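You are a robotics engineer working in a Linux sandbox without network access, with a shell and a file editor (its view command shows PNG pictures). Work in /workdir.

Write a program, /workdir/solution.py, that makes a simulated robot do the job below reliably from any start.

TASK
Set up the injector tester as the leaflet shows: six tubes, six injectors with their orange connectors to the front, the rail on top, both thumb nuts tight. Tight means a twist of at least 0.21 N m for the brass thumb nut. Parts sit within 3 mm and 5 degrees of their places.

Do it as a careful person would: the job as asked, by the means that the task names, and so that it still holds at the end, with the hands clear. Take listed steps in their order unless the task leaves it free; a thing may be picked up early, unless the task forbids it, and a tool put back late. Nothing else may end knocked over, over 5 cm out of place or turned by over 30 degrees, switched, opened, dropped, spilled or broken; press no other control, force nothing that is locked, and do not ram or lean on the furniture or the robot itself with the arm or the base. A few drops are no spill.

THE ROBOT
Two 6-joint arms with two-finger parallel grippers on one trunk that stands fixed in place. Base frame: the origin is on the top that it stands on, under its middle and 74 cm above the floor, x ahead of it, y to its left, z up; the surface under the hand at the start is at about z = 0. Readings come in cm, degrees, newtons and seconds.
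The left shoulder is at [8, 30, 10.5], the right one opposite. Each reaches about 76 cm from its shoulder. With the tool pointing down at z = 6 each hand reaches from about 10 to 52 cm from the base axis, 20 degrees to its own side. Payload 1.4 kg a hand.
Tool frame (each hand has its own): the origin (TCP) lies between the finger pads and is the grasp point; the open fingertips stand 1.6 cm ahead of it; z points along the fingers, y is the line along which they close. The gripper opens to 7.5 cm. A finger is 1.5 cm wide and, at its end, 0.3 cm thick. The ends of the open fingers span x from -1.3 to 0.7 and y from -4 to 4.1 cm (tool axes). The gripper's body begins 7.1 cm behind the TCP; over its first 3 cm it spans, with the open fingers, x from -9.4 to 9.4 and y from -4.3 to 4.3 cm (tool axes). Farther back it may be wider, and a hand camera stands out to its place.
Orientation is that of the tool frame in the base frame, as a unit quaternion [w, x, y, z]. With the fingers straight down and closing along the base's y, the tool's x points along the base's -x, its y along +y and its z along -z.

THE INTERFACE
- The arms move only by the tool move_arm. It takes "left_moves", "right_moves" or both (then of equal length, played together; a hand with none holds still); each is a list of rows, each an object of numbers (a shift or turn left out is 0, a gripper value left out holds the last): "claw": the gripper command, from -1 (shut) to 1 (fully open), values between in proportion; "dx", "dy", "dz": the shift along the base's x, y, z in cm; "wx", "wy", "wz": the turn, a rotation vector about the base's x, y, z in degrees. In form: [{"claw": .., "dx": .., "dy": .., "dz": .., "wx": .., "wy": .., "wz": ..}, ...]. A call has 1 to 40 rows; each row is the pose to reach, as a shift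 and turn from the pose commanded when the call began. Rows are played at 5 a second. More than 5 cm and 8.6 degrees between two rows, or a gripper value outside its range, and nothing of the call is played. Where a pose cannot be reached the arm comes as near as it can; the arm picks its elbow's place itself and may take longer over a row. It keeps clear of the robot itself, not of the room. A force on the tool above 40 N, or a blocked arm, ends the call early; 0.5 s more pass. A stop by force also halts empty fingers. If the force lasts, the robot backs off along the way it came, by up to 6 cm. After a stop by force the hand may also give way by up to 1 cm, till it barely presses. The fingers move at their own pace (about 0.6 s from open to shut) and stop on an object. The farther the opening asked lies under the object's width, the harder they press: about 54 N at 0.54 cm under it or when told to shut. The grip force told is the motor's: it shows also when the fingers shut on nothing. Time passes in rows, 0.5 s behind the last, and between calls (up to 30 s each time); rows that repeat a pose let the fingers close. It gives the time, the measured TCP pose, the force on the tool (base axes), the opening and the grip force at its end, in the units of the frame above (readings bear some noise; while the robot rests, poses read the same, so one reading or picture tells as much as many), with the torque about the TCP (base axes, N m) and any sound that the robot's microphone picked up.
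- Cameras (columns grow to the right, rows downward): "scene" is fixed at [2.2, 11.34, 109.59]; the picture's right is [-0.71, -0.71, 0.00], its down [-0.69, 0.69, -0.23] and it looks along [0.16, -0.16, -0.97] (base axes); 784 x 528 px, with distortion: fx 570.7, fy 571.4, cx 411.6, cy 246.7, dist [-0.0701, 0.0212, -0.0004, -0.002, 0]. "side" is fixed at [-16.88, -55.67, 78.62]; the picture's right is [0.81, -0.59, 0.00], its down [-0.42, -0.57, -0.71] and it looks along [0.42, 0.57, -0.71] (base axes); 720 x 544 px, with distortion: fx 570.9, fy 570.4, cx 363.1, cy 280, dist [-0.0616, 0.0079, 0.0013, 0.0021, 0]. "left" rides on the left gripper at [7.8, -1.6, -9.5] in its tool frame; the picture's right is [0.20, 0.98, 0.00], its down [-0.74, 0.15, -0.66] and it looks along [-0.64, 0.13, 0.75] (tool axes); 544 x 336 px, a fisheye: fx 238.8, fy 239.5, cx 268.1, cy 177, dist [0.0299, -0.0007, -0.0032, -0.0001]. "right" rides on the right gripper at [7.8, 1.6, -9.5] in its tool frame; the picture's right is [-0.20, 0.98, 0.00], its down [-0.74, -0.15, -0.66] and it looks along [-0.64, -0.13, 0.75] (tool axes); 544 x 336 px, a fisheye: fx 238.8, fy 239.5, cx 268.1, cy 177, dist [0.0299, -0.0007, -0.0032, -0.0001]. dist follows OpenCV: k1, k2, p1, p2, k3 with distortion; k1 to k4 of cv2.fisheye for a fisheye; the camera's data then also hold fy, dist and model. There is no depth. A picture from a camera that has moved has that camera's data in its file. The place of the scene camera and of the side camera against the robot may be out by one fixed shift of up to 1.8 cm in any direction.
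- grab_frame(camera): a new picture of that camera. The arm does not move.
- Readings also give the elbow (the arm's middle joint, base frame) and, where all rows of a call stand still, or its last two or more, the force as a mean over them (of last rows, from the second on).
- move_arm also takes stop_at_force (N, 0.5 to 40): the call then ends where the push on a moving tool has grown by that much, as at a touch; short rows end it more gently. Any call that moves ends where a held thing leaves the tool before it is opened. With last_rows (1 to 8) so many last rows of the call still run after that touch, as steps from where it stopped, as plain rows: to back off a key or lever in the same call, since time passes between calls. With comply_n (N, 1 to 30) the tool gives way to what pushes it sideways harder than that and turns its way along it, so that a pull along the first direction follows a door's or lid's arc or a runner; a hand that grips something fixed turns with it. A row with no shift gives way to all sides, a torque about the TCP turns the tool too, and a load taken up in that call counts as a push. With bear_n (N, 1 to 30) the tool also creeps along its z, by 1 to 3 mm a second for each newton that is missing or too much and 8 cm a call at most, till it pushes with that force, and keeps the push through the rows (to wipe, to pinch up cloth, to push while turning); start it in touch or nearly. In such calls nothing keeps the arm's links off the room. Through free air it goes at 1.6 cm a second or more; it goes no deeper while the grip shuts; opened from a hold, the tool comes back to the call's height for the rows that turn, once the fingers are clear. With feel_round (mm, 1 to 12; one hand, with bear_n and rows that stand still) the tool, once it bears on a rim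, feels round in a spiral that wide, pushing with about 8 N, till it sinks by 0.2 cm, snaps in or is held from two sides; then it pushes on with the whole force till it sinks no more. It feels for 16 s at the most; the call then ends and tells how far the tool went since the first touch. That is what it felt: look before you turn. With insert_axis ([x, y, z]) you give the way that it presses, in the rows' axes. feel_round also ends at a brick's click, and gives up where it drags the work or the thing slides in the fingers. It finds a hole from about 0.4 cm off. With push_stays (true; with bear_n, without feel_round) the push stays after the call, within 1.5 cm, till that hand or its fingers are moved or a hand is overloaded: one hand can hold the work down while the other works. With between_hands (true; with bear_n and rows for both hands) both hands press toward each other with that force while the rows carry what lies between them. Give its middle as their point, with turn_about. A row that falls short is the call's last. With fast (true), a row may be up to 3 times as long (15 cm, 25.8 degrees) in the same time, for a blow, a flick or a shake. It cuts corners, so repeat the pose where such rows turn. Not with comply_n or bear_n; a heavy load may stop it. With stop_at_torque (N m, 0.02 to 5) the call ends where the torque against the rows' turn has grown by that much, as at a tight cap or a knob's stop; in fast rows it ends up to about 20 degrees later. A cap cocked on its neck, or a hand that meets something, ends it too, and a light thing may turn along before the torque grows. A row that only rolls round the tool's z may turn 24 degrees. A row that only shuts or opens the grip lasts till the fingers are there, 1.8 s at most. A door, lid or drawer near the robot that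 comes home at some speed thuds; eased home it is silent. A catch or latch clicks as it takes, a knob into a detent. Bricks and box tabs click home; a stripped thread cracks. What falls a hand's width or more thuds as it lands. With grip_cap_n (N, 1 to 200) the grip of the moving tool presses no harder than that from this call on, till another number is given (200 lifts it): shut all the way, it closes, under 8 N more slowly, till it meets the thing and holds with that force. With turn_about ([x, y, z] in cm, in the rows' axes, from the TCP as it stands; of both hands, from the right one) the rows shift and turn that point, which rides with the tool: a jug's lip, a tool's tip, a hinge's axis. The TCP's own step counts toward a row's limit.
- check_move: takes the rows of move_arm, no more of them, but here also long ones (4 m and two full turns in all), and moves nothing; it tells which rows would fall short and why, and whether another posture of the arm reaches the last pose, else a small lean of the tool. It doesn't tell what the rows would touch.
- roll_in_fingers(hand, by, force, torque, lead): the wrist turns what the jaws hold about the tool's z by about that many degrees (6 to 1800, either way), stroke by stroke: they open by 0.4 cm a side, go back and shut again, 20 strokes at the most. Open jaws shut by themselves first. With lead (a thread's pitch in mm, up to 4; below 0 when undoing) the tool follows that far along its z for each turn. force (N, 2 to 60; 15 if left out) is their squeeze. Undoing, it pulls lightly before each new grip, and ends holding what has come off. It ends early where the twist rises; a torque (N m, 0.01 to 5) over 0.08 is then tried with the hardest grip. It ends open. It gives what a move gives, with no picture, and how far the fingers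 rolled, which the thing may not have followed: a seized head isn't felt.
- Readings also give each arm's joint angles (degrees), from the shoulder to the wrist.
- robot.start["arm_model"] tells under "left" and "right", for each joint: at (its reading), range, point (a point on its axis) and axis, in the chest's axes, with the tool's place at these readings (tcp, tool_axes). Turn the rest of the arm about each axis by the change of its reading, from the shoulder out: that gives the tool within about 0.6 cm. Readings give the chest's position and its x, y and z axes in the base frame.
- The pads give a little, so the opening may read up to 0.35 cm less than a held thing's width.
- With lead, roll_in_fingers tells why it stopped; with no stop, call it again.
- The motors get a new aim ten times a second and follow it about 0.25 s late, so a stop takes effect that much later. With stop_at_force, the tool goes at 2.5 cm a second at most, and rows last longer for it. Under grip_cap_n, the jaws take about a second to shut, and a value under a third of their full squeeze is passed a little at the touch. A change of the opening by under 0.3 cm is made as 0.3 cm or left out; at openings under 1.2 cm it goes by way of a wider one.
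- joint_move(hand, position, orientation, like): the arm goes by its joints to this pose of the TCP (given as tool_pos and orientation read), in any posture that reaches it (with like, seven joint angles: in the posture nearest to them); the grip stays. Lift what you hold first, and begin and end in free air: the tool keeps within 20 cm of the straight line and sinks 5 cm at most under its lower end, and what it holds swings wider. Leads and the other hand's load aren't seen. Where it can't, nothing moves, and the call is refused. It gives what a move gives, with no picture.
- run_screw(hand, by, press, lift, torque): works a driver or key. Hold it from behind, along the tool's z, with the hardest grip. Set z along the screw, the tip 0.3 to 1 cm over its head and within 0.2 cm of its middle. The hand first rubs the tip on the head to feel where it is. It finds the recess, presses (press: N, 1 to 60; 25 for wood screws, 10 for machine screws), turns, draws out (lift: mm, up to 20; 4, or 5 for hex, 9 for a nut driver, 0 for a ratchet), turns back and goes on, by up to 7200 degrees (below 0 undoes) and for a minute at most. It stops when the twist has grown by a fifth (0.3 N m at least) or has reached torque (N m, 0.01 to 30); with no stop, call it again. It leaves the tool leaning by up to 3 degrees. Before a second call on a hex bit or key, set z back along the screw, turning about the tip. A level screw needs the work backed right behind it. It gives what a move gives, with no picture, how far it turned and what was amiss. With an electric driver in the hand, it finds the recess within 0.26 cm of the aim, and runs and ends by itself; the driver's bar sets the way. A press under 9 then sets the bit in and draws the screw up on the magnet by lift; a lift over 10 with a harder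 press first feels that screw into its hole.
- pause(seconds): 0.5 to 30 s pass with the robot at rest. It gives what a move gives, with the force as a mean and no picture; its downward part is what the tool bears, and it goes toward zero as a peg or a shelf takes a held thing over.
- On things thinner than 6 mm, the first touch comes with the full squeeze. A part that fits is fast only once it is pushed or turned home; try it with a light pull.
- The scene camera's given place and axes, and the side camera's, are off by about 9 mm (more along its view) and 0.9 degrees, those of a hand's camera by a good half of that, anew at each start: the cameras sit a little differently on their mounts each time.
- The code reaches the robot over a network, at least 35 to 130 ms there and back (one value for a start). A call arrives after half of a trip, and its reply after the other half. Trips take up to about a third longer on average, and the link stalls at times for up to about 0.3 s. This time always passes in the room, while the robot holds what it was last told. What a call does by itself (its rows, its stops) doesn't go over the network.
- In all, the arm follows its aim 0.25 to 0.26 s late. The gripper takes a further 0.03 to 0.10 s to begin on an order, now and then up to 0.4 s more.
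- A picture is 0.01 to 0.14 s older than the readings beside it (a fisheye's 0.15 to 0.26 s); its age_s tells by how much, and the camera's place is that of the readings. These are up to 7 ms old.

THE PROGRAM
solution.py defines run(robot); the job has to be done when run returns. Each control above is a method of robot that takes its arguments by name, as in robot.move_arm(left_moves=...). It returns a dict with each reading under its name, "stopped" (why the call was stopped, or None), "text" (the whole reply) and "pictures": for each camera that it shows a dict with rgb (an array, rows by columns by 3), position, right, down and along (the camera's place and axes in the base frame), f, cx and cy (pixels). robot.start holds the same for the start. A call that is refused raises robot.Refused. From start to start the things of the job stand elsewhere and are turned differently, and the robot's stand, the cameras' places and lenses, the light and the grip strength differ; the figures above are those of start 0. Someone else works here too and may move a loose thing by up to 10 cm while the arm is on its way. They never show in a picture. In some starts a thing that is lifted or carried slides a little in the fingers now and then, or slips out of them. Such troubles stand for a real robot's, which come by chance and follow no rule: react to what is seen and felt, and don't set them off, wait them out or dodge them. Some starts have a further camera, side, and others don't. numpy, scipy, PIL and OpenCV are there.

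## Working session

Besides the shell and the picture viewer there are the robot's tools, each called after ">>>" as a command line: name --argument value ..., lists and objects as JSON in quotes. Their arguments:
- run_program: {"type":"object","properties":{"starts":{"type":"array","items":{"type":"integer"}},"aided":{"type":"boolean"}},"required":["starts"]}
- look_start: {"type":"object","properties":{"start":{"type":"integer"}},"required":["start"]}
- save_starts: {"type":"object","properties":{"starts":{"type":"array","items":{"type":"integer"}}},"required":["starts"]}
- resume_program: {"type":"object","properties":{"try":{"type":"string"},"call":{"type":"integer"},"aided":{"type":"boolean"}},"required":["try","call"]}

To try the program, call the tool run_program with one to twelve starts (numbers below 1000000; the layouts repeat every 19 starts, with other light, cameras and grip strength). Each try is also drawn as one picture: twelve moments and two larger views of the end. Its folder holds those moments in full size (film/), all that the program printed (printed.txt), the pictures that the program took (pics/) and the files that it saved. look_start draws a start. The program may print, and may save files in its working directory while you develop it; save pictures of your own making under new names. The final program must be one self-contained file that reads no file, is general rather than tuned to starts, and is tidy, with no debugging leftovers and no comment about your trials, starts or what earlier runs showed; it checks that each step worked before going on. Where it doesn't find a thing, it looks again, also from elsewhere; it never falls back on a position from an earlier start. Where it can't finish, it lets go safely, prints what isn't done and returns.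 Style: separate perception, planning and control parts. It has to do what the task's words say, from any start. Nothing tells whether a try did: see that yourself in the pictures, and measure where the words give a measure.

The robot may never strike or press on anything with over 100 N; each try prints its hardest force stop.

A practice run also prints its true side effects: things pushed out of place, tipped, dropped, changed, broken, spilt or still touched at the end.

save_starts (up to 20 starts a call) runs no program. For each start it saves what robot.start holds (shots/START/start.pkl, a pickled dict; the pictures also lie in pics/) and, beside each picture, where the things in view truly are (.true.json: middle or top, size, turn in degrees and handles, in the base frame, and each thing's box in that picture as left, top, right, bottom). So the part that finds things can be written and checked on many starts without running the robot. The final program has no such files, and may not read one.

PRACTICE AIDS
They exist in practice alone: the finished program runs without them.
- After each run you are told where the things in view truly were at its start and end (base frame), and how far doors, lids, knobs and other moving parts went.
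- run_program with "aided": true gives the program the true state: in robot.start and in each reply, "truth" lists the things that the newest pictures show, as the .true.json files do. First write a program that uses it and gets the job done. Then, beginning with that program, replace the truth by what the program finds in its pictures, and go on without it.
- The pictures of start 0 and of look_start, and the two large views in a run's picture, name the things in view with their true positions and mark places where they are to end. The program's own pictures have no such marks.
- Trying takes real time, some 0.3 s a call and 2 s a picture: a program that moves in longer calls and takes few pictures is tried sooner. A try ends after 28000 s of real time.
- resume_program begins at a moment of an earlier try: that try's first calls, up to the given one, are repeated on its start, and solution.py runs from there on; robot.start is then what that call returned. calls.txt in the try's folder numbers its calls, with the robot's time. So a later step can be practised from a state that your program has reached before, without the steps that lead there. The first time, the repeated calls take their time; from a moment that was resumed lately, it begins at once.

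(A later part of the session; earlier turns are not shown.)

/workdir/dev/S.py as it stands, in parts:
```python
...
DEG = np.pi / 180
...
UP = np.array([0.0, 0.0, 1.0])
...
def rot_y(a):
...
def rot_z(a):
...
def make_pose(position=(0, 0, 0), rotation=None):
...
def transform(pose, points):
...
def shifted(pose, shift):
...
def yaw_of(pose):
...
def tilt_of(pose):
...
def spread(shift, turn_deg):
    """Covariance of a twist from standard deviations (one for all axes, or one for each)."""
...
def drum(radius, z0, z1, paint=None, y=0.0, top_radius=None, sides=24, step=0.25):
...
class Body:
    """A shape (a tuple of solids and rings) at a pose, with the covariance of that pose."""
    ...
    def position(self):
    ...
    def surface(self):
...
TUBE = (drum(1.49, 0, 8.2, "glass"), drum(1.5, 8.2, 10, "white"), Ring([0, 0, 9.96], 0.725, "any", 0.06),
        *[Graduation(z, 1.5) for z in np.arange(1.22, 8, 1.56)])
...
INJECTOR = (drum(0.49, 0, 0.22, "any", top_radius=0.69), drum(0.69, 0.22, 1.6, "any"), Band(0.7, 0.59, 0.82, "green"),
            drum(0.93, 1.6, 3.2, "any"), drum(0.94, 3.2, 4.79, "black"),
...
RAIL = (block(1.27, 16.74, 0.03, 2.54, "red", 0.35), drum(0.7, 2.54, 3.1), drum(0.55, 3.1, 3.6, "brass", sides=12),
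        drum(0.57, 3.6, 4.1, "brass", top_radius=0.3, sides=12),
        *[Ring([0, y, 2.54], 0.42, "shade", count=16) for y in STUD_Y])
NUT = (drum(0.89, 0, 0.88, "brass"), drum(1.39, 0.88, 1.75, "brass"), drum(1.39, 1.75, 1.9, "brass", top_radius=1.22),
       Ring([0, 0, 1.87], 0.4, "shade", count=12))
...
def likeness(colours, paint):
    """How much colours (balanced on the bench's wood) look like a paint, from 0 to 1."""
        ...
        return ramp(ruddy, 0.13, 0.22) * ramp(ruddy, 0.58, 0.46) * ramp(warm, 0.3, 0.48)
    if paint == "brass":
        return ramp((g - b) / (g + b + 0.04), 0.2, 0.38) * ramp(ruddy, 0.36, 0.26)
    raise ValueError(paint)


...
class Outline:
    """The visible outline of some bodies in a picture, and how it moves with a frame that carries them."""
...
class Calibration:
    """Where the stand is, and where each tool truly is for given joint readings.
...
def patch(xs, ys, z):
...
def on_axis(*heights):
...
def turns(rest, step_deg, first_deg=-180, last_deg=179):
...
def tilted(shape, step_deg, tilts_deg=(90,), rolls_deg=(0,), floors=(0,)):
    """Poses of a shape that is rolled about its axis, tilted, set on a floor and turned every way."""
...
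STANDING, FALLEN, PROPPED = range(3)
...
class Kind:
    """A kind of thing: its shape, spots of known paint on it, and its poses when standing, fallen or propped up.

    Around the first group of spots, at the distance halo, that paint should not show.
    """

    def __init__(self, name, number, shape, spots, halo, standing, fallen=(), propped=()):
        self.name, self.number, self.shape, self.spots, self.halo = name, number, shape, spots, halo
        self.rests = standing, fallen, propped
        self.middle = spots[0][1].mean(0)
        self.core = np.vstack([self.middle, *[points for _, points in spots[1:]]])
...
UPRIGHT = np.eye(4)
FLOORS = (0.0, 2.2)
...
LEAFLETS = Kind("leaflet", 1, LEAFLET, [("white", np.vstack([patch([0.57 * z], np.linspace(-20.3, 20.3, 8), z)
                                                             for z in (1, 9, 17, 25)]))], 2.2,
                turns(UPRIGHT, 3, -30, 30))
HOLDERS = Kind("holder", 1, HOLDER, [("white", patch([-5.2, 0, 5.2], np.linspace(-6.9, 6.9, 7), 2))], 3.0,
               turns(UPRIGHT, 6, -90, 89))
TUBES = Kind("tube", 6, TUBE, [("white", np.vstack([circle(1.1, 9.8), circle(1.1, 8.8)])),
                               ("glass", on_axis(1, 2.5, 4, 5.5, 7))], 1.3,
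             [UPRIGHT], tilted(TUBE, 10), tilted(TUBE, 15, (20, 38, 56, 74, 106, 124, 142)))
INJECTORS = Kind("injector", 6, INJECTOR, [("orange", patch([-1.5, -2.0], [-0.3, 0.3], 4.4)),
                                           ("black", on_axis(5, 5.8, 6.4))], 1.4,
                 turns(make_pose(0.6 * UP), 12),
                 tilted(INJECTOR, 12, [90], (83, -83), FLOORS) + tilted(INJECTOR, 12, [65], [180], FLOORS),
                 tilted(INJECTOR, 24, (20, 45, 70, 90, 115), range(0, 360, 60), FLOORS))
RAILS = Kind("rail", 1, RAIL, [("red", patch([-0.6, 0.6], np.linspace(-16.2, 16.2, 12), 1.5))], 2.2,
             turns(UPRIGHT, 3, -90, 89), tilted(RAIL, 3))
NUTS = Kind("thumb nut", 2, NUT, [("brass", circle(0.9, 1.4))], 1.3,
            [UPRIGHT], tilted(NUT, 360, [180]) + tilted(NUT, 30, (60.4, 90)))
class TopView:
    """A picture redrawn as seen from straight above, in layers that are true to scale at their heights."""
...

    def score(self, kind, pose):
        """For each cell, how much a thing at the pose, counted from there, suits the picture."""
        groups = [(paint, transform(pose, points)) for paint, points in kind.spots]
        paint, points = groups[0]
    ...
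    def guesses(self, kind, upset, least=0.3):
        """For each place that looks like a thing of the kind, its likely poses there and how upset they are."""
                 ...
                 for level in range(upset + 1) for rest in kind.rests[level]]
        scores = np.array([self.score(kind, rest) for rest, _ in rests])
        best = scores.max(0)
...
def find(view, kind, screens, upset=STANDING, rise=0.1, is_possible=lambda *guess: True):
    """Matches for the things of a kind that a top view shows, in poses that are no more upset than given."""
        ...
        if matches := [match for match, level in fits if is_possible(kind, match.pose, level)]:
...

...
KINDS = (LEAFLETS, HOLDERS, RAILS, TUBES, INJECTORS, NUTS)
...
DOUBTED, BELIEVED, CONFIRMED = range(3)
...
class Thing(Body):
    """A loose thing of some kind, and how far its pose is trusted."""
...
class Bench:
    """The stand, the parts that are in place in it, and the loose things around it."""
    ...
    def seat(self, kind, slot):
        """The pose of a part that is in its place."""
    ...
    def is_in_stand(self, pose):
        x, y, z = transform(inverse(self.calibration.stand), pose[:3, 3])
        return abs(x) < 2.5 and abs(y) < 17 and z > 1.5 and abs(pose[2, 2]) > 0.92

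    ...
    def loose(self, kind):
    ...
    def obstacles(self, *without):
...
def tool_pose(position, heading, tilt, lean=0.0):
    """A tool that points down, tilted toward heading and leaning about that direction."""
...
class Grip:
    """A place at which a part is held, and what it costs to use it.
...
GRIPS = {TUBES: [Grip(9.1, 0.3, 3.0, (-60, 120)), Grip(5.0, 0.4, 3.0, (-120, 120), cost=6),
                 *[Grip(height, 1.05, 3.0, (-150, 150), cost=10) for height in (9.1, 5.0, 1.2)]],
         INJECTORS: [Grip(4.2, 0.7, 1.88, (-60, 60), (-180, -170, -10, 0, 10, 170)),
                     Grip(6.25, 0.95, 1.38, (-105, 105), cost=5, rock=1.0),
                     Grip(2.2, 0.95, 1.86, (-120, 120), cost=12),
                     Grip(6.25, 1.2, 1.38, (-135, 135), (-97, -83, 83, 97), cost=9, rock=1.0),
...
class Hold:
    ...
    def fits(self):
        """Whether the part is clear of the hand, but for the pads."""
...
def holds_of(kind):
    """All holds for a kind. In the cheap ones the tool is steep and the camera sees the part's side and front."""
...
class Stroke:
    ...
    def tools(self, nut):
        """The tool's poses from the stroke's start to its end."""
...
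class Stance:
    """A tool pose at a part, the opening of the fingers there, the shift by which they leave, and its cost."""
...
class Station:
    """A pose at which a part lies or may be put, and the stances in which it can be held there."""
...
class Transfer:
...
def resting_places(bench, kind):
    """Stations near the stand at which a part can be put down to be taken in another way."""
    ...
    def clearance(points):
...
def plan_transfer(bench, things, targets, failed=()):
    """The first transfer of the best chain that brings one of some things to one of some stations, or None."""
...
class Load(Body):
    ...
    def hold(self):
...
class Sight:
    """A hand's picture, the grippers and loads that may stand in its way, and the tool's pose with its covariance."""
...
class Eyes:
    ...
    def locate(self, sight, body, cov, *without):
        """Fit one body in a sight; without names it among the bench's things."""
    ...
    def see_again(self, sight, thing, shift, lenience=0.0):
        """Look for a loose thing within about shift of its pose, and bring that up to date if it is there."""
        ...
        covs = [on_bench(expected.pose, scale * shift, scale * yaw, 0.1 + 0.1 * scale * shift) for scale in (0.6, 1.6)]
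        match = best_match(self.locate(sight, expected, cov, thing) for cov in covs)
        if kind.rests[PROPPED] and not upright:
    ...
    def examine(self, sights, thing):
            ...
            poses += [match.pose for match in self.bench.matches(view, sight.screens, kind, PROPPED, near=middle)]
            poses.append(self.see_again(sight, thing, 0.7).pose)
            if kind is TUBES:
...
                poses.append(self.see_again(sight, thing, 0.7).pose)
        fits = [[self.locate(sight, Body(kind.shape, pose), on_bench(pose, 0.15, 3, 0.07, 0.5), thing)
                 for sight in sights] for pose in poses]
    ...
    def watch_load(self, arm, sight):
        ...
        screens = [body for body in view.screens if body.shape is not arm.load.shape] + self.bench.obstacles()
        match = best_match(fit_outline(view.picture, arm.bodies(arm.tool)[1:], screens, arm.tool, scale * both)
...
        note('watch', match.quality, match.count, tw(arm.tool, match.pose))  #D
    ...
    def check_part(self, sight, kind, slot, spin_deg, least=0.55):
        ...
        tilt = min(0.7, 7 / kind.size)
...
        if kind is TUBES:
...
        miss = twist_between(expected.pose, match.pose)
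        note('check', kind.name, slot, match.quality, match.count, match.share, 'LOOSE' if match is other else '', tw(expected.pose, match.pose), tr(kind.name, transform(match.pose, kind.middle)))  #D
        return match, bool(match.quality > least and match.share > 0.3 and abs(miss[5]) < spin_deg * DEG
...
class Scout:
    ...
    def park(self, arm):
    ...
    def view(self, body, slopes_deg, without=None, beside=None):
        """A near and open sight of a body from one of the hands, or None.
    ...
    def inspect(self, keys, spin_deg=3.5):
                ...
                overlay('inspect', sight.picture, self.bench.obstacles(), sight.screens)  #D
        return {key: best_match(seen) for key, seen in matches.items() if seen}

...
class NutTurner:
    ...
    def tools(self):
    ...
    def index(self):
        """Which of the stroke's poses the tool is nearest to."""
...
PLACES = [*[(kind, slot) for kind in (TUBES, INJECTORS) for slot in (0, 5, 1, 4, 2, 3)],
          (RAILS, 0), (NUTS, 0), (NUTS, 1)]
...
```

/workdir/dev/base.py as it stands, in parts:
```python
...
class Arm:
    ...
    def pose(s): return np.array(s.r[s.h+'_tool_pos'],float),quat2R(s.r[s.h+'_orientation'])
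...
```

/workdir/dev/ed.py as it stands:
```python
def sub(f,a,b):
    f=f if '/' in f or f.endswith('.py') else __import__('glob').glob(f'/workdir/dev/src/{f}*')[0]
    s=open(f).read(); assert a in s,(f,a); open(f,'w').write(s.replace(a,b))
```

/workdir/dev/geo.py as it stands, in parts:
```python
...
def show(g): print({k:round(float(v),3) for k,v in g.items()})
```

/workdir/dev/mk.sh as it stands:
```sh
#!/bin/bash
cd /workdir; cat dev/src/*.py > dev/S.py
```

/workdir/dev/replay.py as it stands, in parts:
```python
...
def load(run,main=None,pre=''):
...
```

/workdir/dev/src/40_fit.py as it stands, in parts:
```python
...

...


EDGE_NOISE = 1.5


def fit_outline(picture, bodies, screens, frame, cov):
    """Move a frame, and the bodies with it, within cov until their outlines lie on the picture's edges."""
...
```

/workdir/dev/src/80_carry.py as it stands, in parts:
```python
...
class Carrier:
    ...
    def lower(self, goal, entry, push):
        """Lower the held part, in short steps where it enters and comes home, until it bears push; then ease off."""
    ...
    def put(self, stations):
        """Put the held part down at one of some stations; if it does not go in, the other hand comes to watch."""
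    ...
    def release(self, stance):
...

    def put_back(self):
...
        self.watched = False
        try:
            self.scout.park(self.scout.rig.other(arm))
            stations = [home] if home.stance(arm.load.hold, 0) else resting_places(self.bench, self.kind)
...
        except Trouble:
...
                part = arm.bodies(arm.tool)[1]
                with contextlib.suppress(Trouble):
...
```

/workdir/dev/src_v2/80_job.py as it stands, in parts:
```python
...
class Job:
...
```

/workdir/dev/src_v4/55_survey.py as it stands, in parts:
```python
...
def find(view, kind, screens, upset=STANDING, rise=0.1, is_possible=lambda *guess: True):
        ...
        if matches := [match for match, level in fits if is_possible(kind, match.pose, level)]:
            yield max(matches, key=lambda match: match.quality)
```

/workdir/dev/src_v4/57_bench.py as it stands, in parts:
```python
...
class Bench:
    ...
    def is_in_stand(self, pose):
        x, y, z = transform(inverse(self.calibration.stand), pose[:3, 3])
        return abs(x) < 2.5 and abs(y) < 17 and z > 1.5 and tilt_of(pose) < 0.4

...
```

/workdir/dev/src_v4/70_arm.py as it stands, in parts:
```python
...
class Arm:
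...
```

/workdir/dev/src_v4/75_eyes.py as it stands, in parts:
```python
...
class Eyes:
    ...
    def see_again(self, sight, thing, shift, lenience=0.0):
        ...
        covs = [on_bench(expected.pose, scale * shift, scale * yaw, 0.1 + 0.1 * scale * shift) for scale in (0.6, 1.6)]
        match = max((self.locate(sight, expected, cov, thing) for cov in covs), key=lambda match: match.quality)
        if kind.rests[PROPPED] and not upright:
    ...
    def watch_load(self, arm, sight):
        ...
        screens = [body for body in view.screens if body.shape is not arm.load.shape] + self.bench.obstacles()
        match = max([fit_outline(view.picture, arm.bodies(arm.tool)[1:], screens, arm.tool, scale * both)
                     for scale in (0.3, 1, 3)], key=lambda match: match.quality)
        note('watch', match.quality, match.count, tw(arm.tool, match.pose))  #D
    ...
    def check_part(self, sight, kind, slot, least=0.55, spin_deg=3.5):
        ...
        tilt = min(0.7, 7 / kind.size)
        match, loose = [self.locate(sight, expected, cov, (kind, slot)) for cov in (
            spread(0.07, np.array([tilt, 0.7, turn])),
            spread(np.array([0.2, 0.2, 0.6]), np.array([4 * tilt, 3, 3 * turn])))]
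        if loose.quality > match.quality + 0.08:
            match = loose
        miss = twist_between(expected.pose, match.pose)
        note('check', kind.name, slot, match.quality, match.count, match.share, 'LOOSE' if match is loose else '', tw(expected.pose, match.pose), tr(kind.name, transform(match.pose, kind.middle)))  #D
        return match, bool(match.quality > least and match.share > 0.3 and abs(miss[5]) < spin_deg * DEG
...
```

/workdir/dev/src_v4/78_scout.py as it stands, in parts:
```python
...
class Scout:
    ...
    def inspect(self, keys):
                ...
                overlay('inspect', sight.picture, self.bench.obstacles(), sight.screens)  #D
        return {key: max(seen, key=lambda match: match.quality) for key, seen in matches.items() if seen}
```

```bash
cd /workdir/dev; python3 - <<'E'
from ed import sub
sub('26','''INJECTOR = (drum(0.49''','''END_FOR_END = make_pose(10 * UP, rot_y(np.pi))
INJECTOR = (drum(0.49''')
sub('75','''            poses.append(self.see_again(sight, thing, 0.7).pose)
''','''            poses.append(self.see_again(sight, thing, 0.7).pose)
            if kind is TUBES:
                thing.pose = thing.pose @ END_FOR_END
                poses.append(self.see_again(sight, thing, 0.7).pose)
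''')
sub('75','''        if loose.quality > match.quality + 0.08:
            match = loose
''','''        if other.quality > match.quality + 0.08:
            match = other
''')
sub('75','''        match, loose = [self.locate(sight, expected, cov, (kind, slot)) for cov in (
            spread(0.07, np.array([tilt, 0.7, turn])),
            spread(np.array([0.2, 0.2, 0.6]), np.array([4 * tilt, 3, 3 * turn])))]
''','''        snug = spread(0.07, np.array([tilt, 0.7, turn]))
        doubts = [(expected, spread(np.array([0.2, 0.2, 0.6]), np.array([4 * tilt, 3, 3 * turn])))]
        if kind is TUBES:
            doubts.append((Body(TUBE, expected.pose @ END_FOR_END), snug))
        match = self.locate(sight, expected, snug, (kind, slot))
        other = best_match(self.locate(sight, body, cov, (kind, slot)) for body, cov in doubts)
''')
sub('75',"'LOOSE' if match is loose","'LOOSE' if match is other")
sub('75','''max((self.locate(sight, expected, cov, thing) for cov in covs), key=lambda match: match.quality)''','''best_match(self.locate(sight, expected, cov, thing) for cov in covs)''')
sub('75','''max([fit_outline(view.picture, arm.bodies(arm.tool)[1:], screens, arm.tool, scale * both)
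                     for scale in (0.3, 1, 3)], key=lambda match: match.quality)''','''best_match(fit_outline(view.picture, arm.bodies(arm.tool)[1:], screens, arm.tool, scale * both)
                           for scale in (0.3, 1, 3))''')
sub('55',"yield max(matches, key=lambda match: match.quality)","yield best_match(matches)")
sub('78',"max(seen, key=lambda match: match.quality)","best_match(seen)")
sub('40','''EDGE_NOISE = 1.5
''','''def best_match(matches):
    return max(matches, key=lambda match: match.quality)


EDGE_NOISE = 1.5
''')
sub('57',"z > 1.5 and tilt_of(pose) < 0.4","z > 1.5 and abs(pose[2, 2]) > 0.92")
s=open('src/80_carry.py').read()
i=s.index('    def put_back(self):')
s=s[:i]+'''    def put_back(self):
        """Set the held part down where it came from or on a free place; failing that, right below by touch."""
        arm, home = self.arm, self.plan.origin
        self.watched = False
        try:
            self.scout.park(self.scout.rig.other(arm))
            stations = [home] if home.stance(arm.load.hold, 0) else resting_places(self.bench, self.kind)
            self.put(stations).trust = DOUBTED
        except Trouble:
            if arm.holds:
                part = arm.bodies(arm.tool)[1]
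                with contextlib.suppress(Trouble):
                    self.lower(shifted(part.pose, -part.bottom * UP), np.inf, 6)
                self.release(Stance(arm.tool, arm.width + 1.5, 3 * UP, 0.0)).trust = DOUBTED


'''
open('src/80_carry.py','w').write(s)
E
./mk.sh; python3 -c "import S"; cat p12.py; cat t_nut.py; cat world.py; sed -n 1,171p src/70_arm.py
```

```text
def setup(job):
    rng=np.random.default_rng(int(abs(job.rig.arms['left'].reading('tool_pos').sum())*1000))
    todo={TUBES:1,INJECTORS:1,NUTS:1}
    ap=Carrier.approach
    def approach(self,stations):
        if todo.get(self.kind):
            todo[self.kind]-=1; a=self.arm; h=rng.uniform(1,6.5)
            way=job.rig.space(a,[],load=a.load).raised(a.tool,job.rig.space(a,[],load=a.load).lowest(a.tool)+h)
            if self.kind is INJECTORS: way=shifted(way,rot_z(rng.uniform(0,7))@[.9,0,1])
            a.move_to(way); a.play([{'dz':1.0,'dx':rng.normal()*.3,'dy':rng.normal()*.3,'claw':2*(a.width+.7)/7.5-1}]*3); a.play([{'dz':1.5}]); a.open(0)
            job.rig.picture('scene'); note('DROPPED',self.kind.name,h,[(t['centre'],t['yaw'],t['tilt']) for t in _H.truth if t['tilt']>3 and self.kind.name[-4:] in t['name']])
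            raise Trouble('injected drop')
        return ap(self,stations)
    Carrier.approach=approach
from world import *
for s in range(19):
    b=world(s);b.things=[t for t in b.things if t.kind in(LEAFLETS,HOLDERS)]
    for k,slot in PLACES: b.put(k,slot)
    out=[]
    for slot in (0,1):
        top=b.seat(NUTS,slot)
        sp=[Space(h,b.calibration,b.obstacles((NUTS,slot)),parked_berth(h),NUT_RIM.width+SWING_PLAY) for h in HANDS]
        st=[x for p in sp for x in plan_strokes(p,top,shifted(top,(RAIL_TOP-top[2,3])*UP))]
        x=max(st,key=lambda x:x.merit,default=None)
        out.append(x and (x.hand[0],round(x.tilt/DEG),round(x.angle/DEG)))
    print(s,*out,end=' | ')
from util import *
NM={'measuring tube':TUBES,'fuel injector':INJECTORS,'red fuel rail':RAILS,'brass thumb nut':NUTS,'injector holder':HOLDERS}
ST={0:(32,0),1:(31.5,5),2:(32,-5),3:(31.5,6),4:(32,-4),5:(31,-5),6:(31.5,5),7:(31.5,5),8:(31,-4),9:(31.5,24.7),10:(31.5,-4.5),11:(31,-5.5),12:(31.5,4.5),13:(21.5,-4.2),14:(31.5,-25),15:(31.5,5),16:(31.5,-4.5),17:(31.5,-5),18:(26,28.9)}
LF={0:(57,4,7),1:(54,-4,-8),2:(59,-17,3),3:(55,-2,4),4:(57,-9,0),5:(53,2,0),6:(55,16,-7),7:(57,17,1),8:(57,-12,0),9:(57,16,-3),10:(58,-9,-2),11:(59,-5,-2),12:(53,-8,-2),13:(44,-9,-4),14:(53,-30,5),15:(55,10,-4),16:(55,-8,-1),17:(57,-11,5),18:(49,18,2)}
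def truepose(t):
    k=NM[t['name']];c=t['centre'];p=make_pose([c[0],c[1],t['foot_top_z'][0]],rot_z((t['yaw']+90)*DEG))
    return p@make_pose([.75,0,0]) if k is INJECTORS else p
def world(s):
    b=Bench(Calibration());b.calibration.restart(make_pose([*ST[s],0]))
    T=json.load(open(f'/workdir/shots/{s}/pics/000_scene.true.json'))['things']
    b.things=[Thing(NM[t['name']],truepose(t)) for t in T if t['name'] in NM]+[Thing(LEAFLETS,make_pose([*LF[s][:2],0],rot_z(LF[s][2]*DEG)))]
    return b
def hd(tool):
    y=tool[:3,1];az=np.arctan2(-y[0],y[1]);return round(az/DEG),round(np.arctan2(tool[:3,2]@[np.cos(az),np.sin(az),0],-tool[2,2])/DEG)
# ======================================================================================
# Control: the arms
# ======================================================================================

class Trouble(Exception):
    """A step did not work as planned."""


FULL_WIDTH = 7.5


class Load(Body):
    """A part in the fingers; its pose is given in the tool frame."""

    def __init__(self, hold, pose):
        super().__init__(hold.kind.shape, between_pads(pose), spread(0.1, 1))
        self.kind, self.hand, self.grip = hold.kind, hold.hand, hold.grip

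    @property
    def hold(self):
        return Hold(self.kind, self.hand, self.grip, inverse(self.pose))


class Arm:
    """One arm: its readings, its true pose by the calibration, and its moves."""

    def __init__(self, rig, hand):
        self.rig, self.hand = rig, hand
        self.mount = camera_mount(hand)
        self.trim = np.eye(4)
        self.load = None

    def reading(self, name):
        return np.array(self.rig.readings[f"{self.hand}_{name}"], float)

    @property
    def reported(self):
        """The tool's pose as the motors tell it."""
        return make_pose(self.reading("tool_pos"),
                         Rotation.from_quat(np.roll(self.reading("orientation"), -1)).as_matrix())

    @property
    def joints(self):
        joints = solve_joints(self.hand, self.reported)
        return DEG * np.delete(self.reading("joint angles"), 2) if joints is None else joints

    @property
    def tool(self):
        """The tool's true pose: that of the calibration, trimmed by what the last picture from nearby showed."""
        return self.rig.calibration.tool(self.hand, self.joints) @ self.trim

    @property
    def width(self):
        return float(self.reading("gripper_width"))

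    @property
    def holds(self):
        """Whether the fingers still have their load between them."""
        return self.load is not None and self.width > 0.5

    @property
    def force(self):
        return self.reading("wrist_force")

    @property
    def twist(self):
        """Torque about the vertical on the tool, from the part of it that the big joints' friction leaves alone."""
        line = self.reported[:3, :3] @ WRIST_TO_TCP
        return float(self.reading("wrist_torque") @ line / line[2])

    def bodies(self, tool):
        """The gripper and its load at a tool pose."""
        gripper = Body(gripper_shape(self.hand, round(self.width, 1)), tool)
        return [gripper, Body(self.load.shape, tool @ self.load.pose)] if self.load else [gripper]

    def play(self, rows, **options):
        """One call of move_arm. Returns why it stopped early, or None."""
        self.rig.readings = self.rig.call("move_arm", **{f"{self.hand}_moves": rows}, **options)
        return self.rig.readings["stopped"]

    def aim(self, tool):
        """The pose that the motors have to report for the tool to truly be at a pose."""
        joints = self.rig.calibration.joints(self.hand, tool @ inverse(self.trim))
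        if joints is None:
            raise Trouble("a pose is out of reach")
        return arm_chain(self.hand, joints)[2]

    def rows(self, aims):
        """Rows that lead from the reported pose through the aims."""
        start = self.reported
        steps = [np.r_[aim[:3, 3] - start[:3, 3], start[:3, :3] @ twist_between(start, aim)[3:] / DEG]
                 for aim in aims]
        return [dict(zip(("dx", "dy", "dz", "wx", "wy", "wz"), step.tolist())) for step in steps]

    def follow(self, poses, **options):
        """Lead the tool through poses and let it come to rest. Returns why it stopped early, or None."""
        aims = [self.reported]
        for pose in poses:
            aims += straight(aims[-1], self.aim(pose), 3.0, 8.2)
        aims = aims[1:]
        while aims:
            now, aims = straight(self.reported, aims[0], 4.5, 8.0) + aims[1:36], aims[36:]
            stopped = self.play(self.rows(now if aims else now + now[-1:]), **options)
            miss = twist_between(self.reported, now[-1])
            if stopped or np.linalg.norm(miss[:3]) > 2.0 or np.linalg.norm(miss[3:]) > 6 * DEG:
                return stopped or "the arm fell short"
        return None

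    def move(self, poses):
        """Lead the tool through free poses."""
        stopped = self.follow(poses)
        if stopped:
            raise Trouble(f"the {self.hand} arm stopped: {stopped}")

    def move_to(self, pose):
        self.move(straight(self.tool, pose))

    def creep(self, tool, sink=0.0, **options):
        """Take most of a short way to a pose, as the joints overshoot it when they break loose, and sink further."""
        near = self.tool @ from_twist(0.7 * twist_between(self.tool, tool))
        return self.follow(straight(self.tool, shifted(near, -sink * UP), 0.4), **options)

    def settle(self, tool, shift, turn=1.5 * DEG):
        """Creep toward a near pose until the tool is within a shift and a turn of it, or leans on something."""
        for _ in range(4):
            miss = (tool[:3, 3] - self.tool[:3, 3]) * [1, 1, 0.6]
            near = np.linalg.norm(miss) < shift and np.linalg.norm(twist_between(self.tool, tool)[3:]) < turn
            if near or self.force @ unit(miss) < -13:
                break
            stopped = self.creep(tool)
            if stopped:
                raise Trouble(f"the {self.hand} arm stopped: {stopped}")

    def open(self, width=FULL_WIDTH, **options):
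        self.play([{"claw": float(np.clip(2 * width / FULL_WIDTH - 1, -1, 1))}] * 2, **options)


class Rig:
    """The robot: its two arms, their calibration and its cameras."""

    def __init__(self, robot):
        self.robot, self.readings = robot, robot.start
        self.calibration = Calibration()
        self.arms = {hand: Arm(self, hand) for hand in HANDS}
        self.gains = {}

    def other(self, arm):
        return next(other for other in self.arms.values() if other is not arm)

    def call(self, control, **arguments):
        try:
            return getattr(self.robot, control)(**arguments)
        except self.robot.Refused as refusal:
            raise Trouble(f"{control} was refused: {refusal}") from refusal

    def picture(self, camera, pose=None):
        """A new picture with balanced colours; pose is where the camera truly is, if that is known."""
        picture = Picture(self.call("grab_frame", camera=camera)["pictures"][camera])
        if pose is not None:
            picture.pose = pose
        self.gains[camera] = picture.balance(self.calibration.stand[1, 3], self.gains.get(camera))
        return picture

    def space(self, arm, obstacles, width=None, load=None):
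        """The room that an arm has beside the other one."""
        other = self.other(arm)
        return Space(arm.hand, self.calibration, obstacles + other.bodies(other.tool),
                     berth(other.hand, other.joints, other.tool),
                     arm.width if width is None else width, load)
```

```bash
cd /workdir/dev; cat t_lie.py; python3 - <<'E'
from ed import sub
sub('64','''LAID_DOWN = {TUBES: [UPRIGHT, *tilted(TUBE, 60)], INJECTORS: tilted(INJECTOR, 60, [90], (83, -83)),
             RAILS: turns(UPRIGHT, 30, -90, 89), NUTS: [UPRIGHT, *tilted(NUT, 45, (97.5, 60.4))]}''',
'''LAID_DOWN = {TUBES: [UPRIGHT, *tilted(TUBE, 60)],
             INJECTORS: tilted(INJECTOR, 60, [90], (83, -83)) + tilted(INJECTOR, 90, [65], [180]),
             RAILS: turns(UPRIGHT, 30, -90, 89) + tilted(RAIL, 30),
             NUTS: [UPRIGHT, *tilted(NUT, 45, (97.5, 60.4))]}''')
E
./mk.sh
cat > t_side.py <<'E'
from world import *
import sys
rng=np.random.default_rng(1)
for s in map(int,sys.argv[1:]):
    out=[]
    for sign in (1,-1):
        b=world(s);r=b.loose(RAILS)[0];b.things=[t for t in b.things if t.kind in(LEAFLETS,HOLDERS,NUTS,RAILS)]
        for k,slot in PLACES[:12]: b.put(k,slot)
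        yaw=(yaw_of(r.pose)+np.pi/2)%np.pi-np.pi/2
        r.pose=make_pose([r.position[0]-sign*1.3,r.position[1],1.27],rot_z(yaw)@rot_y(sign*np.pi/2))
        t=time.time();legs=[]
        for _ in range(4):
            p=plan_transfer(b,[r],[seat:=Station(b,RAILS,b.seat(RAILS,0),plays=(.7,))])
            if p is None: legs.append(None);break
            legs.append(f"{p.hold.hand[0]}{GRIPS[RAILS].index(p.hold.grip)}>{round(tilt_of(p.target.part.pose)/DEG)}c{p.cost:.0f}")
            if p.target is seat: break
            r.pose=p.target.part.pose
        out.append((legs,round(time.time()-t)))
    print(s,*out,flush=True)
E
(timeout 560 python3 t_side.py 0 2 4 6 8 10 12 14 16 18 > o1 &  timeout 560 python3 t_side.py 1 3 5 7 9 11 13 15 17 > o2; wait); cat o1 o2
```

```text
from world import *
import sys
kind={'t':TUBES,'i':INJECTORS,'n':NUTS}[sys.argv[1]]
def chain(b,kind,slot,t):
    out=[]
    for _ in range(4):
        seat=Station(b,kind,b.seat(kind,slot),plays=(1.2,.7) if kind is INJECTORS else (.7,));p=plan_transfer(b,[t],[seat])
        if p is None: return out+['NONE']
        out.append(f'{p.hold.hand[0]}{GRIPS[kind].index(p.hold.grip)}:{p.cost:.0f}')
        if p.target is seat: return out
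        t.pose=p.target.part.pose
    return out+['LOOP']
def stage(s,kind):
    b=world(s);own=b.loose(kind)
    for k in (TUBES,INJECTORS,RAILS,NUTS):
        b.things=[t for t in b.things if t.kind is not k]
        for i in range(k.number):
            if k is not kind or (i!=3 and k is not NUTS): b.put(k,i)
        if k is kind: return b,own
if __name__=='__main__':
  rng=np.random.default_rng(0)
  for s in map(int,sys.argv[2:]):
    b,own=stage(s,kind);res=[];t0=time.time()
    if kind is TUBES:
        st=pickle.load(open(sorted(glob.glob(f'../runs/019_start{s}/state*.pkl'))[-1],'rb'));poses=[t[1] for t in st['things'] if t[0]=='tube' and tilt_of(t[1])>1]
    elif kind is NUTS: poses=[shifted(NUTS.rests[1][0],t.position+rng.normal(size=3)*[1,1,0]) for t in own]
    else:
        h=b.loose(HOLDERS)[0];poses=[]
        while len(poses)<4:
            r=INJECTORS.rests[1][rng.integers(120)];p=shifted(r,h.position+rng.normal(size=3)*[7,7,0]);B=Body(INJECTOR,p)
            if h.distance(B.surface).min()>-.05 and (B.bottom<1 or h.distance([B.surface.mean(0)-2*UP])[0]<-.5): poses.append(p)
    for p in poses:
        t=Thing(kind,p);b.things.append(t);res.append((*t.surface.mean(0)[:2].round().astype(int).tolist(),*chain(b,kind,3 if kind is not NUTS else 0,t)));b.things.remove(t)
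    print(s,' '.join(','.join(map(str,r)) for r in res),f'{time.time()-t0:.0f}s',flush=True)
0 ([None], 7) ([None], 6)
2 ([None], 3) ([None], 3)
4 ([None], 3) ([None], 2)
6 (['l0>90c27', 'l0>0c8'], 3) ([None], 3)
8 ([None], 3) ([None], 3)
10 ([None], 3) ([None], 3)
12 (['l0>90c26', 'l0>0c8'], 3) ([None], 3)
14 (['r0>90c32', 'r0>0c6'], 2) ([None], 2)
16 ([None], 3) ([None], 2)
18 ([None], 1) ([None], 1)
1 ([None], 5) ([None], 3)
3 (['l0>90c27', 'l0>0c8'], 3) ([None], 2)
5 ([None], 3) ([None], 3)
7 (['l0>90c26', 'l0>0c8'], 4) ([None], 3)
9 ([None], 2) ([None], 2)
11 ([None], 4) ([None], 3)
13 ([None], 2) ([None], 2)
15 ([None], 3) ([None], 3)
17 ([None], 3) ([None], 3)
```

```bash
cd /workdir/dev; cat > t_side2.py <<'E'
from world import *
import sys
H=holds_of(RAILS)
print([(h.hand[0],GRIPS[RAILS].index(h.grip),*hd(h.tools[0])) for h in H if h.hand=='left' and abs(hd(h.tools[0])[0]) in (0,90)])
for s in map(int,sys.argv[1:]):
    for sign in (1,-1):
        b=world(s);r=b.loose(RAILS)[0];b.things=[t for t in b.things if t.kind in(LEAFLETS,HOLDERS,NUTS,RAILS)]
        for k,slot in PLACES[:12]: b.put(k,slot)
        yaw=(yaw_of(r.pose)+np.pi/2)%np.pi-np.pi/2
        r.pose=make_pose([r.position[0]-sign*1.3,r.position[1],1.27],rot_z(yaw)@rot_y(sign*np.pi/2))
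        o=Station(b,RAILS,r.pose,r)
        print(s,sign,r.position,[(h.hand[0],*hd(h.tools[0])) for h in H if o.stance(h)][:12])
    R=resting_places(b,RAILS);print('  rests',[(round(tilt_of(x.part.pose)/DEG),*x.part.position[:2].round().tolist()) for x in R][:12],len(R))
E
python3 t_side2.py 0 1 2 8 9
```

```text
[('l', 0, -90, 0), ('l', 0, 0, 0), ('l', 0, -90, 7), ('l', 0, 0, 7), ('l', 0, -90, 15), ('l', 0, 0, 15), ('l', 0, -90, 23), ('l', 0, 0, 23), ('l', 0, -90, 30), ('l', 0, 0, 30), ('l', 0, -90, 38), ('l', 0, 0, 38), ('l', 1, -90, 0), ('l', 1, -90, 7), ('l', 0, -90, 45), ('l', 0, 0, 45), ('l', 1, -90, 15), ('l', 1, -90, 23), ('l', 1, -90, 30), ('l', 0, 0, 52), ('l', 1, -90, 38), ('l', 0, 0, 60), ('l', 0, 0, 68), ('l', 0, 0, 75), ('l', 0, 0, 82), ('l', 0, 0, 90), ('l', 0, -90, -7), ('l', 0, 0, -7), ('l', 0, -90, -15), ('l', 0, 0, -15), ('l', 0, -90, -23), ('l', 0, 0, -23), ('l', 0, -90, -30), ('l', 0, 0, -30), ('l', 0, -90, -38), ('l', 0, 0, -38), ('l', 1, -90, -7), ('l', 0, 0, -45), ('l', 1, -90, -15), ('l', 1, -90, -23), ('l', 1, -90, -30)]
0 1 [45.6   0.4   1.27] []
0 -1 [48.2   0.4   1.27] []
  rests [(0, 16.0, 10.0), (90, 17.0, 10.0), (90, 15.0, 10.0)] 3
1 1 [44.6   5.5   1.27] []
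1 -1 [47.2   5.5   1.27] []
  rests [(0, 40.0, 37.0), (0, 40.0, 37.0), (90, 40.0, 38.0), (90, 39.0, 38.0), (90, 39.0, 36.0), (90, 40.0, 36.0), (0, 24.0, 39.0), (90, 24.0, 40.0), (90, 23.0, 38.0), (0, 16.0, -9.0), (90, 17.0, -9.0), (90, 14.0, -9.0)] 15
2 1 [45.5  -6.1   1.27] [('r', 10, 90)]
2 -1 [48.1  -6.1   1.27] []
  rests [(0, 16.0, 9.0), (90, 17.0, 9.0), (90, 15.0, 9.0), (0, 16.0, -9.0), (90, 17.0, -9.0), (90, 15.0, -9.0), (0, 20.0, -27.0), (90, 21.0, -27.0), (90, 19.0, -27.0)] 9
8 1 [42.6  -3.6   1.27] []
8 -1 [45.2  -3.6   1.27] []
  rests [(0, 29.0, 28.0), (90, 28.0, 29.0), (90, 30.0, 27.0), (90, 18.0, -12.0), (90, 16.0, -12.0), (0, 17.0, 10.0), (90, 18.0, 10.0), (90, 16.0, 10.0), (0, 49.0, 16.0), (90, 50.0, 16.0), (90, 48.0, 16.0)] 11
9 1 [45.5  20.9   1.27] [('l', -10, 90), ('l', 0, 90), ('l', 10, 90)]
9 -1 [48.1  20.9   1.27] []
  rests [(0, 36.0, 61.0), (90, 36.0, 62.0), (90, 35.0, 59.0), (0, 20.0, 35.0), (90, 21.0, 35.0), (90, 18.0, 35.0)] 6
```

```bash
cd /workdir/dev; python3 - <<'E'
from ed import sub
sub('62','''    The point at height on the part's axis lies depth ahead of the TCP, where the part is width wide.
    There the part may rock by about rock degrees between the pads.
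    """

    def __init__(self, height, depth, width, tilts, headings=range(-180, 180, 10), cost=0.0, rock=0.3):
        self.height, self.depth, self.width, self.cost, self.rock = height, depth, width, cost, rock
        self.tilts, self.headings = np.arange(tilts[0], tilts[1] + 1, 7.5), headings
''','''    The point at height on the z axis of a frame in the part lies depth ahead of the TCP, where the part is width
    wide. There the part may rock by about rock degrees between the pads.
    """

    def __init__(self, height, depth, width, tilts, headings=range(-180, 180, 10), cost=0.0, rock=0.3, frame=UPRIGHT):
        self.height, self.depth, self.width, self.cost, self.rock = height, depth, width, cost, rock
        self.tilts, self.headings, self.frame = np.arange(tilts[0], tilts[1] + 1, 7.5), headings, frame
''')
sub('62',"return tool_pose(self.height * UP","return self.frame @ tool_pose(self.height * UP")
sub('62','''Grip(1.6, 0.3, 2.54, (-45, 60), (-90, 90), cost=2)],''','''Grip(1.6, 0.3, 2.54, (-45, 60), (-90, 90), cost=2),
                 *[Grip(0.5, 0.3, 2.54, (-30, 45), (-90, 90), cost=6, frame=make_pose([0, y, 1.27], rot_y(-np.pi / 2)))
                   for y in (2.2, -2.2)]],''')
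E
./mk.sh; (timeout 560 python3 t_side.py 0 2 4 6 8 10 12 14 16 18 > o1 &  timeout 560 python3 t_side.py 1 3 5 7 9 11 13 15 17 > o2; wait); cat o1 o2
```

```text
0 ([None], 7) ([None], 6)
2 ([None], 3) ([None], 4)
4 (['r3>90c34', 'l0>0c17'], 4) (['r3>90c34', 'l0>0c17'], 4)
6 (['l2>90c25', 'l0>0c8'], 3) (['l3>90c25', 'l0>0c8'], 3)
8 (['l2>90c26', 'l0>0c9'], 4) ([None], 4)
10 (['l2>90c24', 'l0>0c6'], 3) (['l3>90c24', 'l0>0c6'], 3)
12 (['l2>90c25', 'l0>0c8'], 4) (['l3>90c26', 'l0>0c8'], 4)
14 (['r0>90c32', 'r0>0c6'], 2) (['r2>90c36', 'l0>0c30', 'r0>0c4'], 5)
16 ([None], 3) ([None], 3)
18 ([None], 1) ([None], 1)
1 (['l2>90c23', 'l0>0c6'], 4) (['l3>90c33', 'l0>0c8'], 4)
3 (['l2>90c25', 'l0>0c8'], 3) (['l2>90c25', 'l0>0c8'], 3)
5 (['l2>90c24', 'l0>0c6'], 3) (['l3>90c24', 'l0>0c6'], 3)
7 (['l2>90c25', 'l0>0c8'], 3) (['l3>90c25', 'l0>0c8'], 3)
9 ([None], 2) ([None], 2)
11 ([None], 3) (['l3>90c33', 'l0>0c7'], 3)
13 ([None], 2) ([None], 2)
15 (['l2>90c25', 'l0>0c8'], 3) (['l3>90c33', 'l0>0c8'], 3)
17 ([None], 3) ([None], 3)
```

```bash
cd /workdir/dev; python3 - <<'E'
from ed import sub
sub('64','''    for spot in grid[np.argsort(-clearance(grid))]:
        if len(spots) < 6 and all(np.linalg.norm(spot - other) > 16 for other in spots):
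''','''    most, spacing = (30, 7) if kind is RAILS else (6, 16)
    for spot in grid[np.argsort(-clearance(grid))]:
        if len(spots) < most and all(np.linalg.norm(spot - other) > spacing for other in spots):
''')
E
./mk.sh; (timeout 560 python3 t_side.py 0 2 4 6 8 10 12 14 16 18 > o1 &  timeout 560 python3 t_side.py 1 3 5 7 9 11 13 15 17 > o2; wait); cat o1 o2 | tr -d "'[](),"
```

```text
0 l2>90c24 l0>0c6 6 l3>90c24 l0>0c6 5
2 l2>90c25 l0>0c6 6 r2>90c29 l0>0c11 6
4 l2>90c24 l0>0c6 6 r2>90c28 l0>0c9 6
6 l2>90c23 l0>0c6 6 l3>90c23 l0>0c6 5
8 l2>90c23 l0>0c6 6 r2>90c41 l3>90c29 l0>0c12 14
10 l2>90c24 l0>0c6 5 l3>90c24 l0>0c6 5
12 l2>90c23 l0>0c6 7 l3>90c24 l0>0c6 6
14 r3>90c24 r0>0c7 6 r3>90c24 r0>0c7 6
16 l2>90c26 l0>0c7 5 r2>90c33 l0>0c16 6
18 l2>90c23 l0>0c6 4 l3>90c23 l0>0c6 3
1 l2>90c23 l0>0c6 7 l3>90c32 l0>0c6 6
3 l2>90c23 l0>0c6 5 l2>90c23 l0>0c6 5
5 l2>90c24 l0>0c6 5 l3>90c24 l0>0c6 5
7 l2>90c24 l0>0c7 5 l3>90c24 l0>0c7 6
9 l2>90c24 l0>0c7 5 l2>90c24 l0>0c7 5
11 r0>90c39 l0>0c11 5 l3>90c33 l0>0c7 5
13 l3>90c45 None 9 r2>90c45 None 9
15 l2>90c23 l0>0c6 5 l3>90c32 l0>0c6 5
17 l2>90c24 l0>0c6 6 r3>90c41 l0>90c24 l0>0c6 15
```

```bash
cd /workdir/dev; cat > off.py <<'E'
# offline: bench from a state, sights from logged pictures
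from world import *
import S
K={k.name:k for k in KINDS}
S.note=lambda *a:None;S.tw=tw;S.overlay=lambda *a:None;S.tr=lambda *a:None
def pz(p): return np.r_[p[:3,3],yaw_of(p)/DEG,tilt_of(p)/DEG]
S.pz=pz
def ax(p):
    z=p[:3,2];return np.r_[p[:3,3].round(1),round(np.arctan2(z[1],z[0])/DEG),round(tilt_of(p)/DEG),round(np.arctan2(p[2,1],-p[2,0])/DEG)]
def bench_at(run,call):
    f=[f for f in sorted(glob.glob(f'/workdir/runs/{run}/state*.pkl')) if int(f[-8:-4])<=call][-1];s=pickle.load(open(f,'rb'))
    b=Bench(Calibration());b.calibration.__dict__.update(s['cal']);b.placed={(K[k],i):p for (k,i),p in s['placed'].items()};b.things=[Thing(K[t[0]],t[1],t[2]) for t in s['things']]
    return b
def sight_at(F,call):
    f=[f for f in F if f['call']==call][-1];p,_,s=fitpic(f);g=[x for x in s if len(x.shape)==8]
    return Sight(p,g,g[-1].pose,spread(.1,.3))
E
cat > t_lean.py <<'E'
from off import *
import sys
ims=[]
for run,calls,c in (('022_start40',(477,489),(24.7,-29.7,1.8)),('022_start42',(450,453),(26.4,-25.7,1.9)),('022_start56',(464,462),(20.6,-14.4,1.8))):
    L,F=fits(run);c=np.array(c);b=bench_at(run,calls[0]);b.things=[t for t in b.things if not(t.kind is INJECTORS and np.linalg.norm(t.surface.mean(0)-c)<2.5)]
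    for call in calls:
        s=sight_at(F,call);v=TopView(s.picture,c[:2]-9,c[:2]+9);t=time.time()
        g=[x for x in v.guesses(INJECTORS,PROPPED,0.1) if np.linalg.norm(transform(x[0][0],INJECTORS.middle)[:2]-c[:2])<3.5]
        M=[m for m in find(v,INJECTORS,s.screens+b.obstacles(*[t for t in b.things if t.kind is not LEAFLETS]),PROPPED,.1,b.is_possible) if np.linalg.norm(Body(INJECTOR,m.pose).surface.mean(0)-c)<3]
        print(run,call,len(g),[(round(m.quality,2),round(m.share,2),ax(m.pose)) for m in M],round(time.time()-t))
        ims.append(crop(s.picture,c,6,300,[Outline(s.picture,[Body(INJECTOR,m.pose)],[],np.eye(4)) for m in M[:1]]+[Outline(s.picture,b.loose(HOLDERS),[],np.eye(4))]))
show_(ims[::2]+ims[1::2],3)
E
python3 t_lean.py
```

```text
022_start40 477 2 [(np.float64(0.68), np.float64(1.0), array([ 28.3, -30.2,   2.1, 163. , 102. , -46. ])), (np.float64(0.68), np.float64(1.0), array([ 28.3, -30.2,   2.1, 163. , 102. , -46. ]))] 4
022_start40 489 3 [(np.float64(0.62), np.float64(1.0), array([  28. ,  -30.3,    2.7,  164. ,  102. , -123. ])), (np.float64(0.64), np.float64(1.0), array([ 27.5, -30.7,   3.1, 170. ,  90. , -83. ]))] 4
022_start42 450 1 [] 11
022_start42 453 3 [] 12
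022_start56 464 3 [(np.float64(0.26), np.float64(1.0), array([  19.6,  -10. ,    3.6, -104. ,  115. , -120. ])), (np.float64(0.3), np.float64(1.0), array([ 20. ,  -9.4,   0.9, -71. ,  90. ,  83. ]))] 14
022_start56 462 3 [(np.float64(0.3), np.float64(1.0), array([  22.4,  -10. ,    0.9, -109. ,   90. ,   83. ])), (np.float64(0.3), np.float64(1.0), array([  22.4,  -10. ,    0.9, -109. ,   90. ,   83. ]))] 12
```

View /workdir/v/a.png

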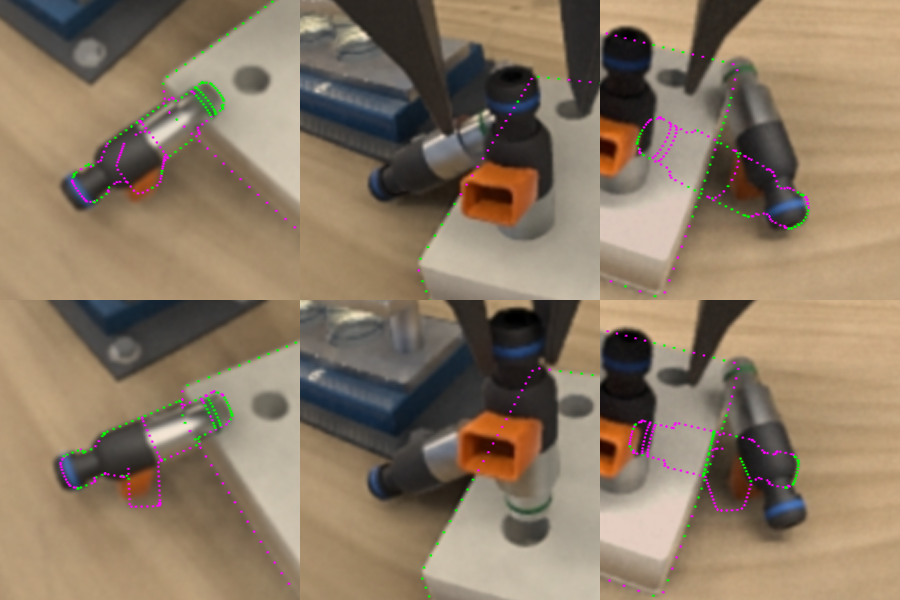

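```bash
cd /workdir/dev; cp -r src src_v5; python3 - <<'E'
from ed import sub
sub('30','''    if paint == "brass":
''','''    if paint == "orange or hidden":
        return np.maximum(likeness(colours, "orange"), 0.6 * likeness(colours, "black"))
    if paint == "brass":
''')
sub('55','''    Around the first group of spots, at the distance halo, that paint should not show.
    """

    def __init__(self, name, number, shape, spots, halo, standing, fallen=(), propped=()):
        self.name, self.number, self.shape, self.spots, self.halo = name, number, shape, spots, halo
        self.rests = standing, fallen, propped
''','''    Around the first group of spots, at the distance halo, that paint should not show.
    """

    def __init__(self, name, number, shape, spots, halo, standing, fallen=(), propped=(), propped_spots=None):
        self.name, self.number, self.shape, self.halo = name, number, shape, halo
        self.rests, self.spots = (standing, fallen, propped), (spots, spots, propped_spots or spots)
''')
sub('55','''INJECTORS = Kind("injector", 6, INJECTOR, [("orange", patch([-1.5, -2.0], [-0.3, 0.3], 4.4)),
                                           ("black", on_axis(5, 5.8, 6.4))], 1.4,
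''','''ON_CONNECTOR = patch([-1.5, -2.0], [-0.3, 0.3], 4.4)
INJECTORS = Kind("injector", 6, INJECTOR, [("orange", ON_CONNECTOR), ("black", on_axis(5, 5.8, 6.4))], 1.4,
''')
sub('55','''                 tilted(INJECTOR, 24, (20, 45, 70, 90, 115), range(0, 360, 60), FLOORS))
''','''                 tilted(INJECTOR, 24, (20, 45, 70, 90), range(0, 360, 60), FLOORS)
                 + [pose for tilt, roll in ((99, 108), (109, 125), (119, 145))
                    for pose in tilted(INJECTOR, 15, [tilt], (roll, -roll))],
                 [("black", on_axis(3.7, 4.6, 5.5, 6.4)), ("orange or hidden", ON_CONNECTOR)])
''')
sub('55','''    def score(self, kind, pose):''','''    def score(self, kind, pose, upset):''')
sub('55',"for paint, points in kind.spots]","for paint, points in kind.spots[upset]]")
sub('55',"[self.score(kind, rest) for rest, _ in rests]","[self.score(kind, *rest) for rest in rests]")
E
./mk.sh; grep -n "\.spots" S.py | cut -c1-100; python3 - <<'E'
from util import *
for t in (90,99,109,119,125):
    r=[r for r in range(80,181) if Body(INJECTOR[-1:],p:=make_pose(rotation=rot_y(t*DEG)@rot_z(r*DEG))).bottom<=Body(INJECTOR[:-1],p).bottom]
    print(t,r[:1],end=' ')
E
python3 t_lean.py | sed 's/np.float64//g;s/array//g;s/  */ /g'
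```

```text
851:        self.rests, self.spots = (standing, fallen, propped), (spots, spots, propped_spots or sp
917:        groups = [(paint, transform(pose, points)) for paint, points in kind.spots[upset]]
90 [95] 99 [97] 109 [107] 119 [119] 125 [130] 022_start40 477 6 [((0.64), (1.0), ([ 27.6, -30.5, 2.9, 166. , 96. , -178. ])), ((0.64), (1.0), ([ 27.6, -30.5, 2.9, 166. , 96. , -178. ])), ((0.68), (1.0), ([ 27.8, -30.6, 2.9, 163. , 101. , 131. ])), ((0.55), (1.0), ([ 27.8, -29.9, 1.9, 171. , 89. , -125. ])), ((0.7), (1.0), ([ 27.9, -30.5, 2.7, 163. , 101. , 124. ])), ((0.68), (1.0), ([ 27.6, -30.6, 2.9, 165. , 97. , -179. ]))] 18
022_start40 489 6 [((0.63), (1.0), ([ 27.9, -30.4, 2.8, 165. , 100. , -130. ])), ((0.63), (1.0), ([ 27.9, -30.4, 2.8, 165. , 100. , -130. ])), ((0.67), (1.0), ([ 27.7, -30.6, 2.8, 166. , 96. , -179. ])), ((0.67), (1.0), ([ 28. , -30.3, 2.6, 165. , 100. , -123. ])), ((0.63), (1.0), ([ 27.5, -30.7, 3.1, 170. , 90. , -83. ]))] 18
022_start42 450 2 [((0.28), (1.0), ([ 27.1, -29.2, 3.9, 119. , 114. , 147. ]))] 18
022_start42 453 4 [((0.23), (0.98), ([ 26.8, -28.6, 0.5, 66. , 65. , 180. ]))] 18
022_start56 464 3 [((0.3), (1.0), ([ 20. , -9.4, 0.9, -71. , 90. , 83. ])), ((0.26), (1.0), ([ 19.6, -9.4, 0.9, -67. , 90. , 83. ])), ((0.3), (1.0), ([ 20. , -9.4, 0.9, -71. , 90. , 83. ]))] 18
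022_start56 462 2 [((0.39), (1.0), ([ 21.8, -16.1, 0.4, 150. , 54. , 64. ])), ((0.39), (1.0), ([ 21.8, -16.1, 0.4, 150. , 54. , 64. ]))] 16
```

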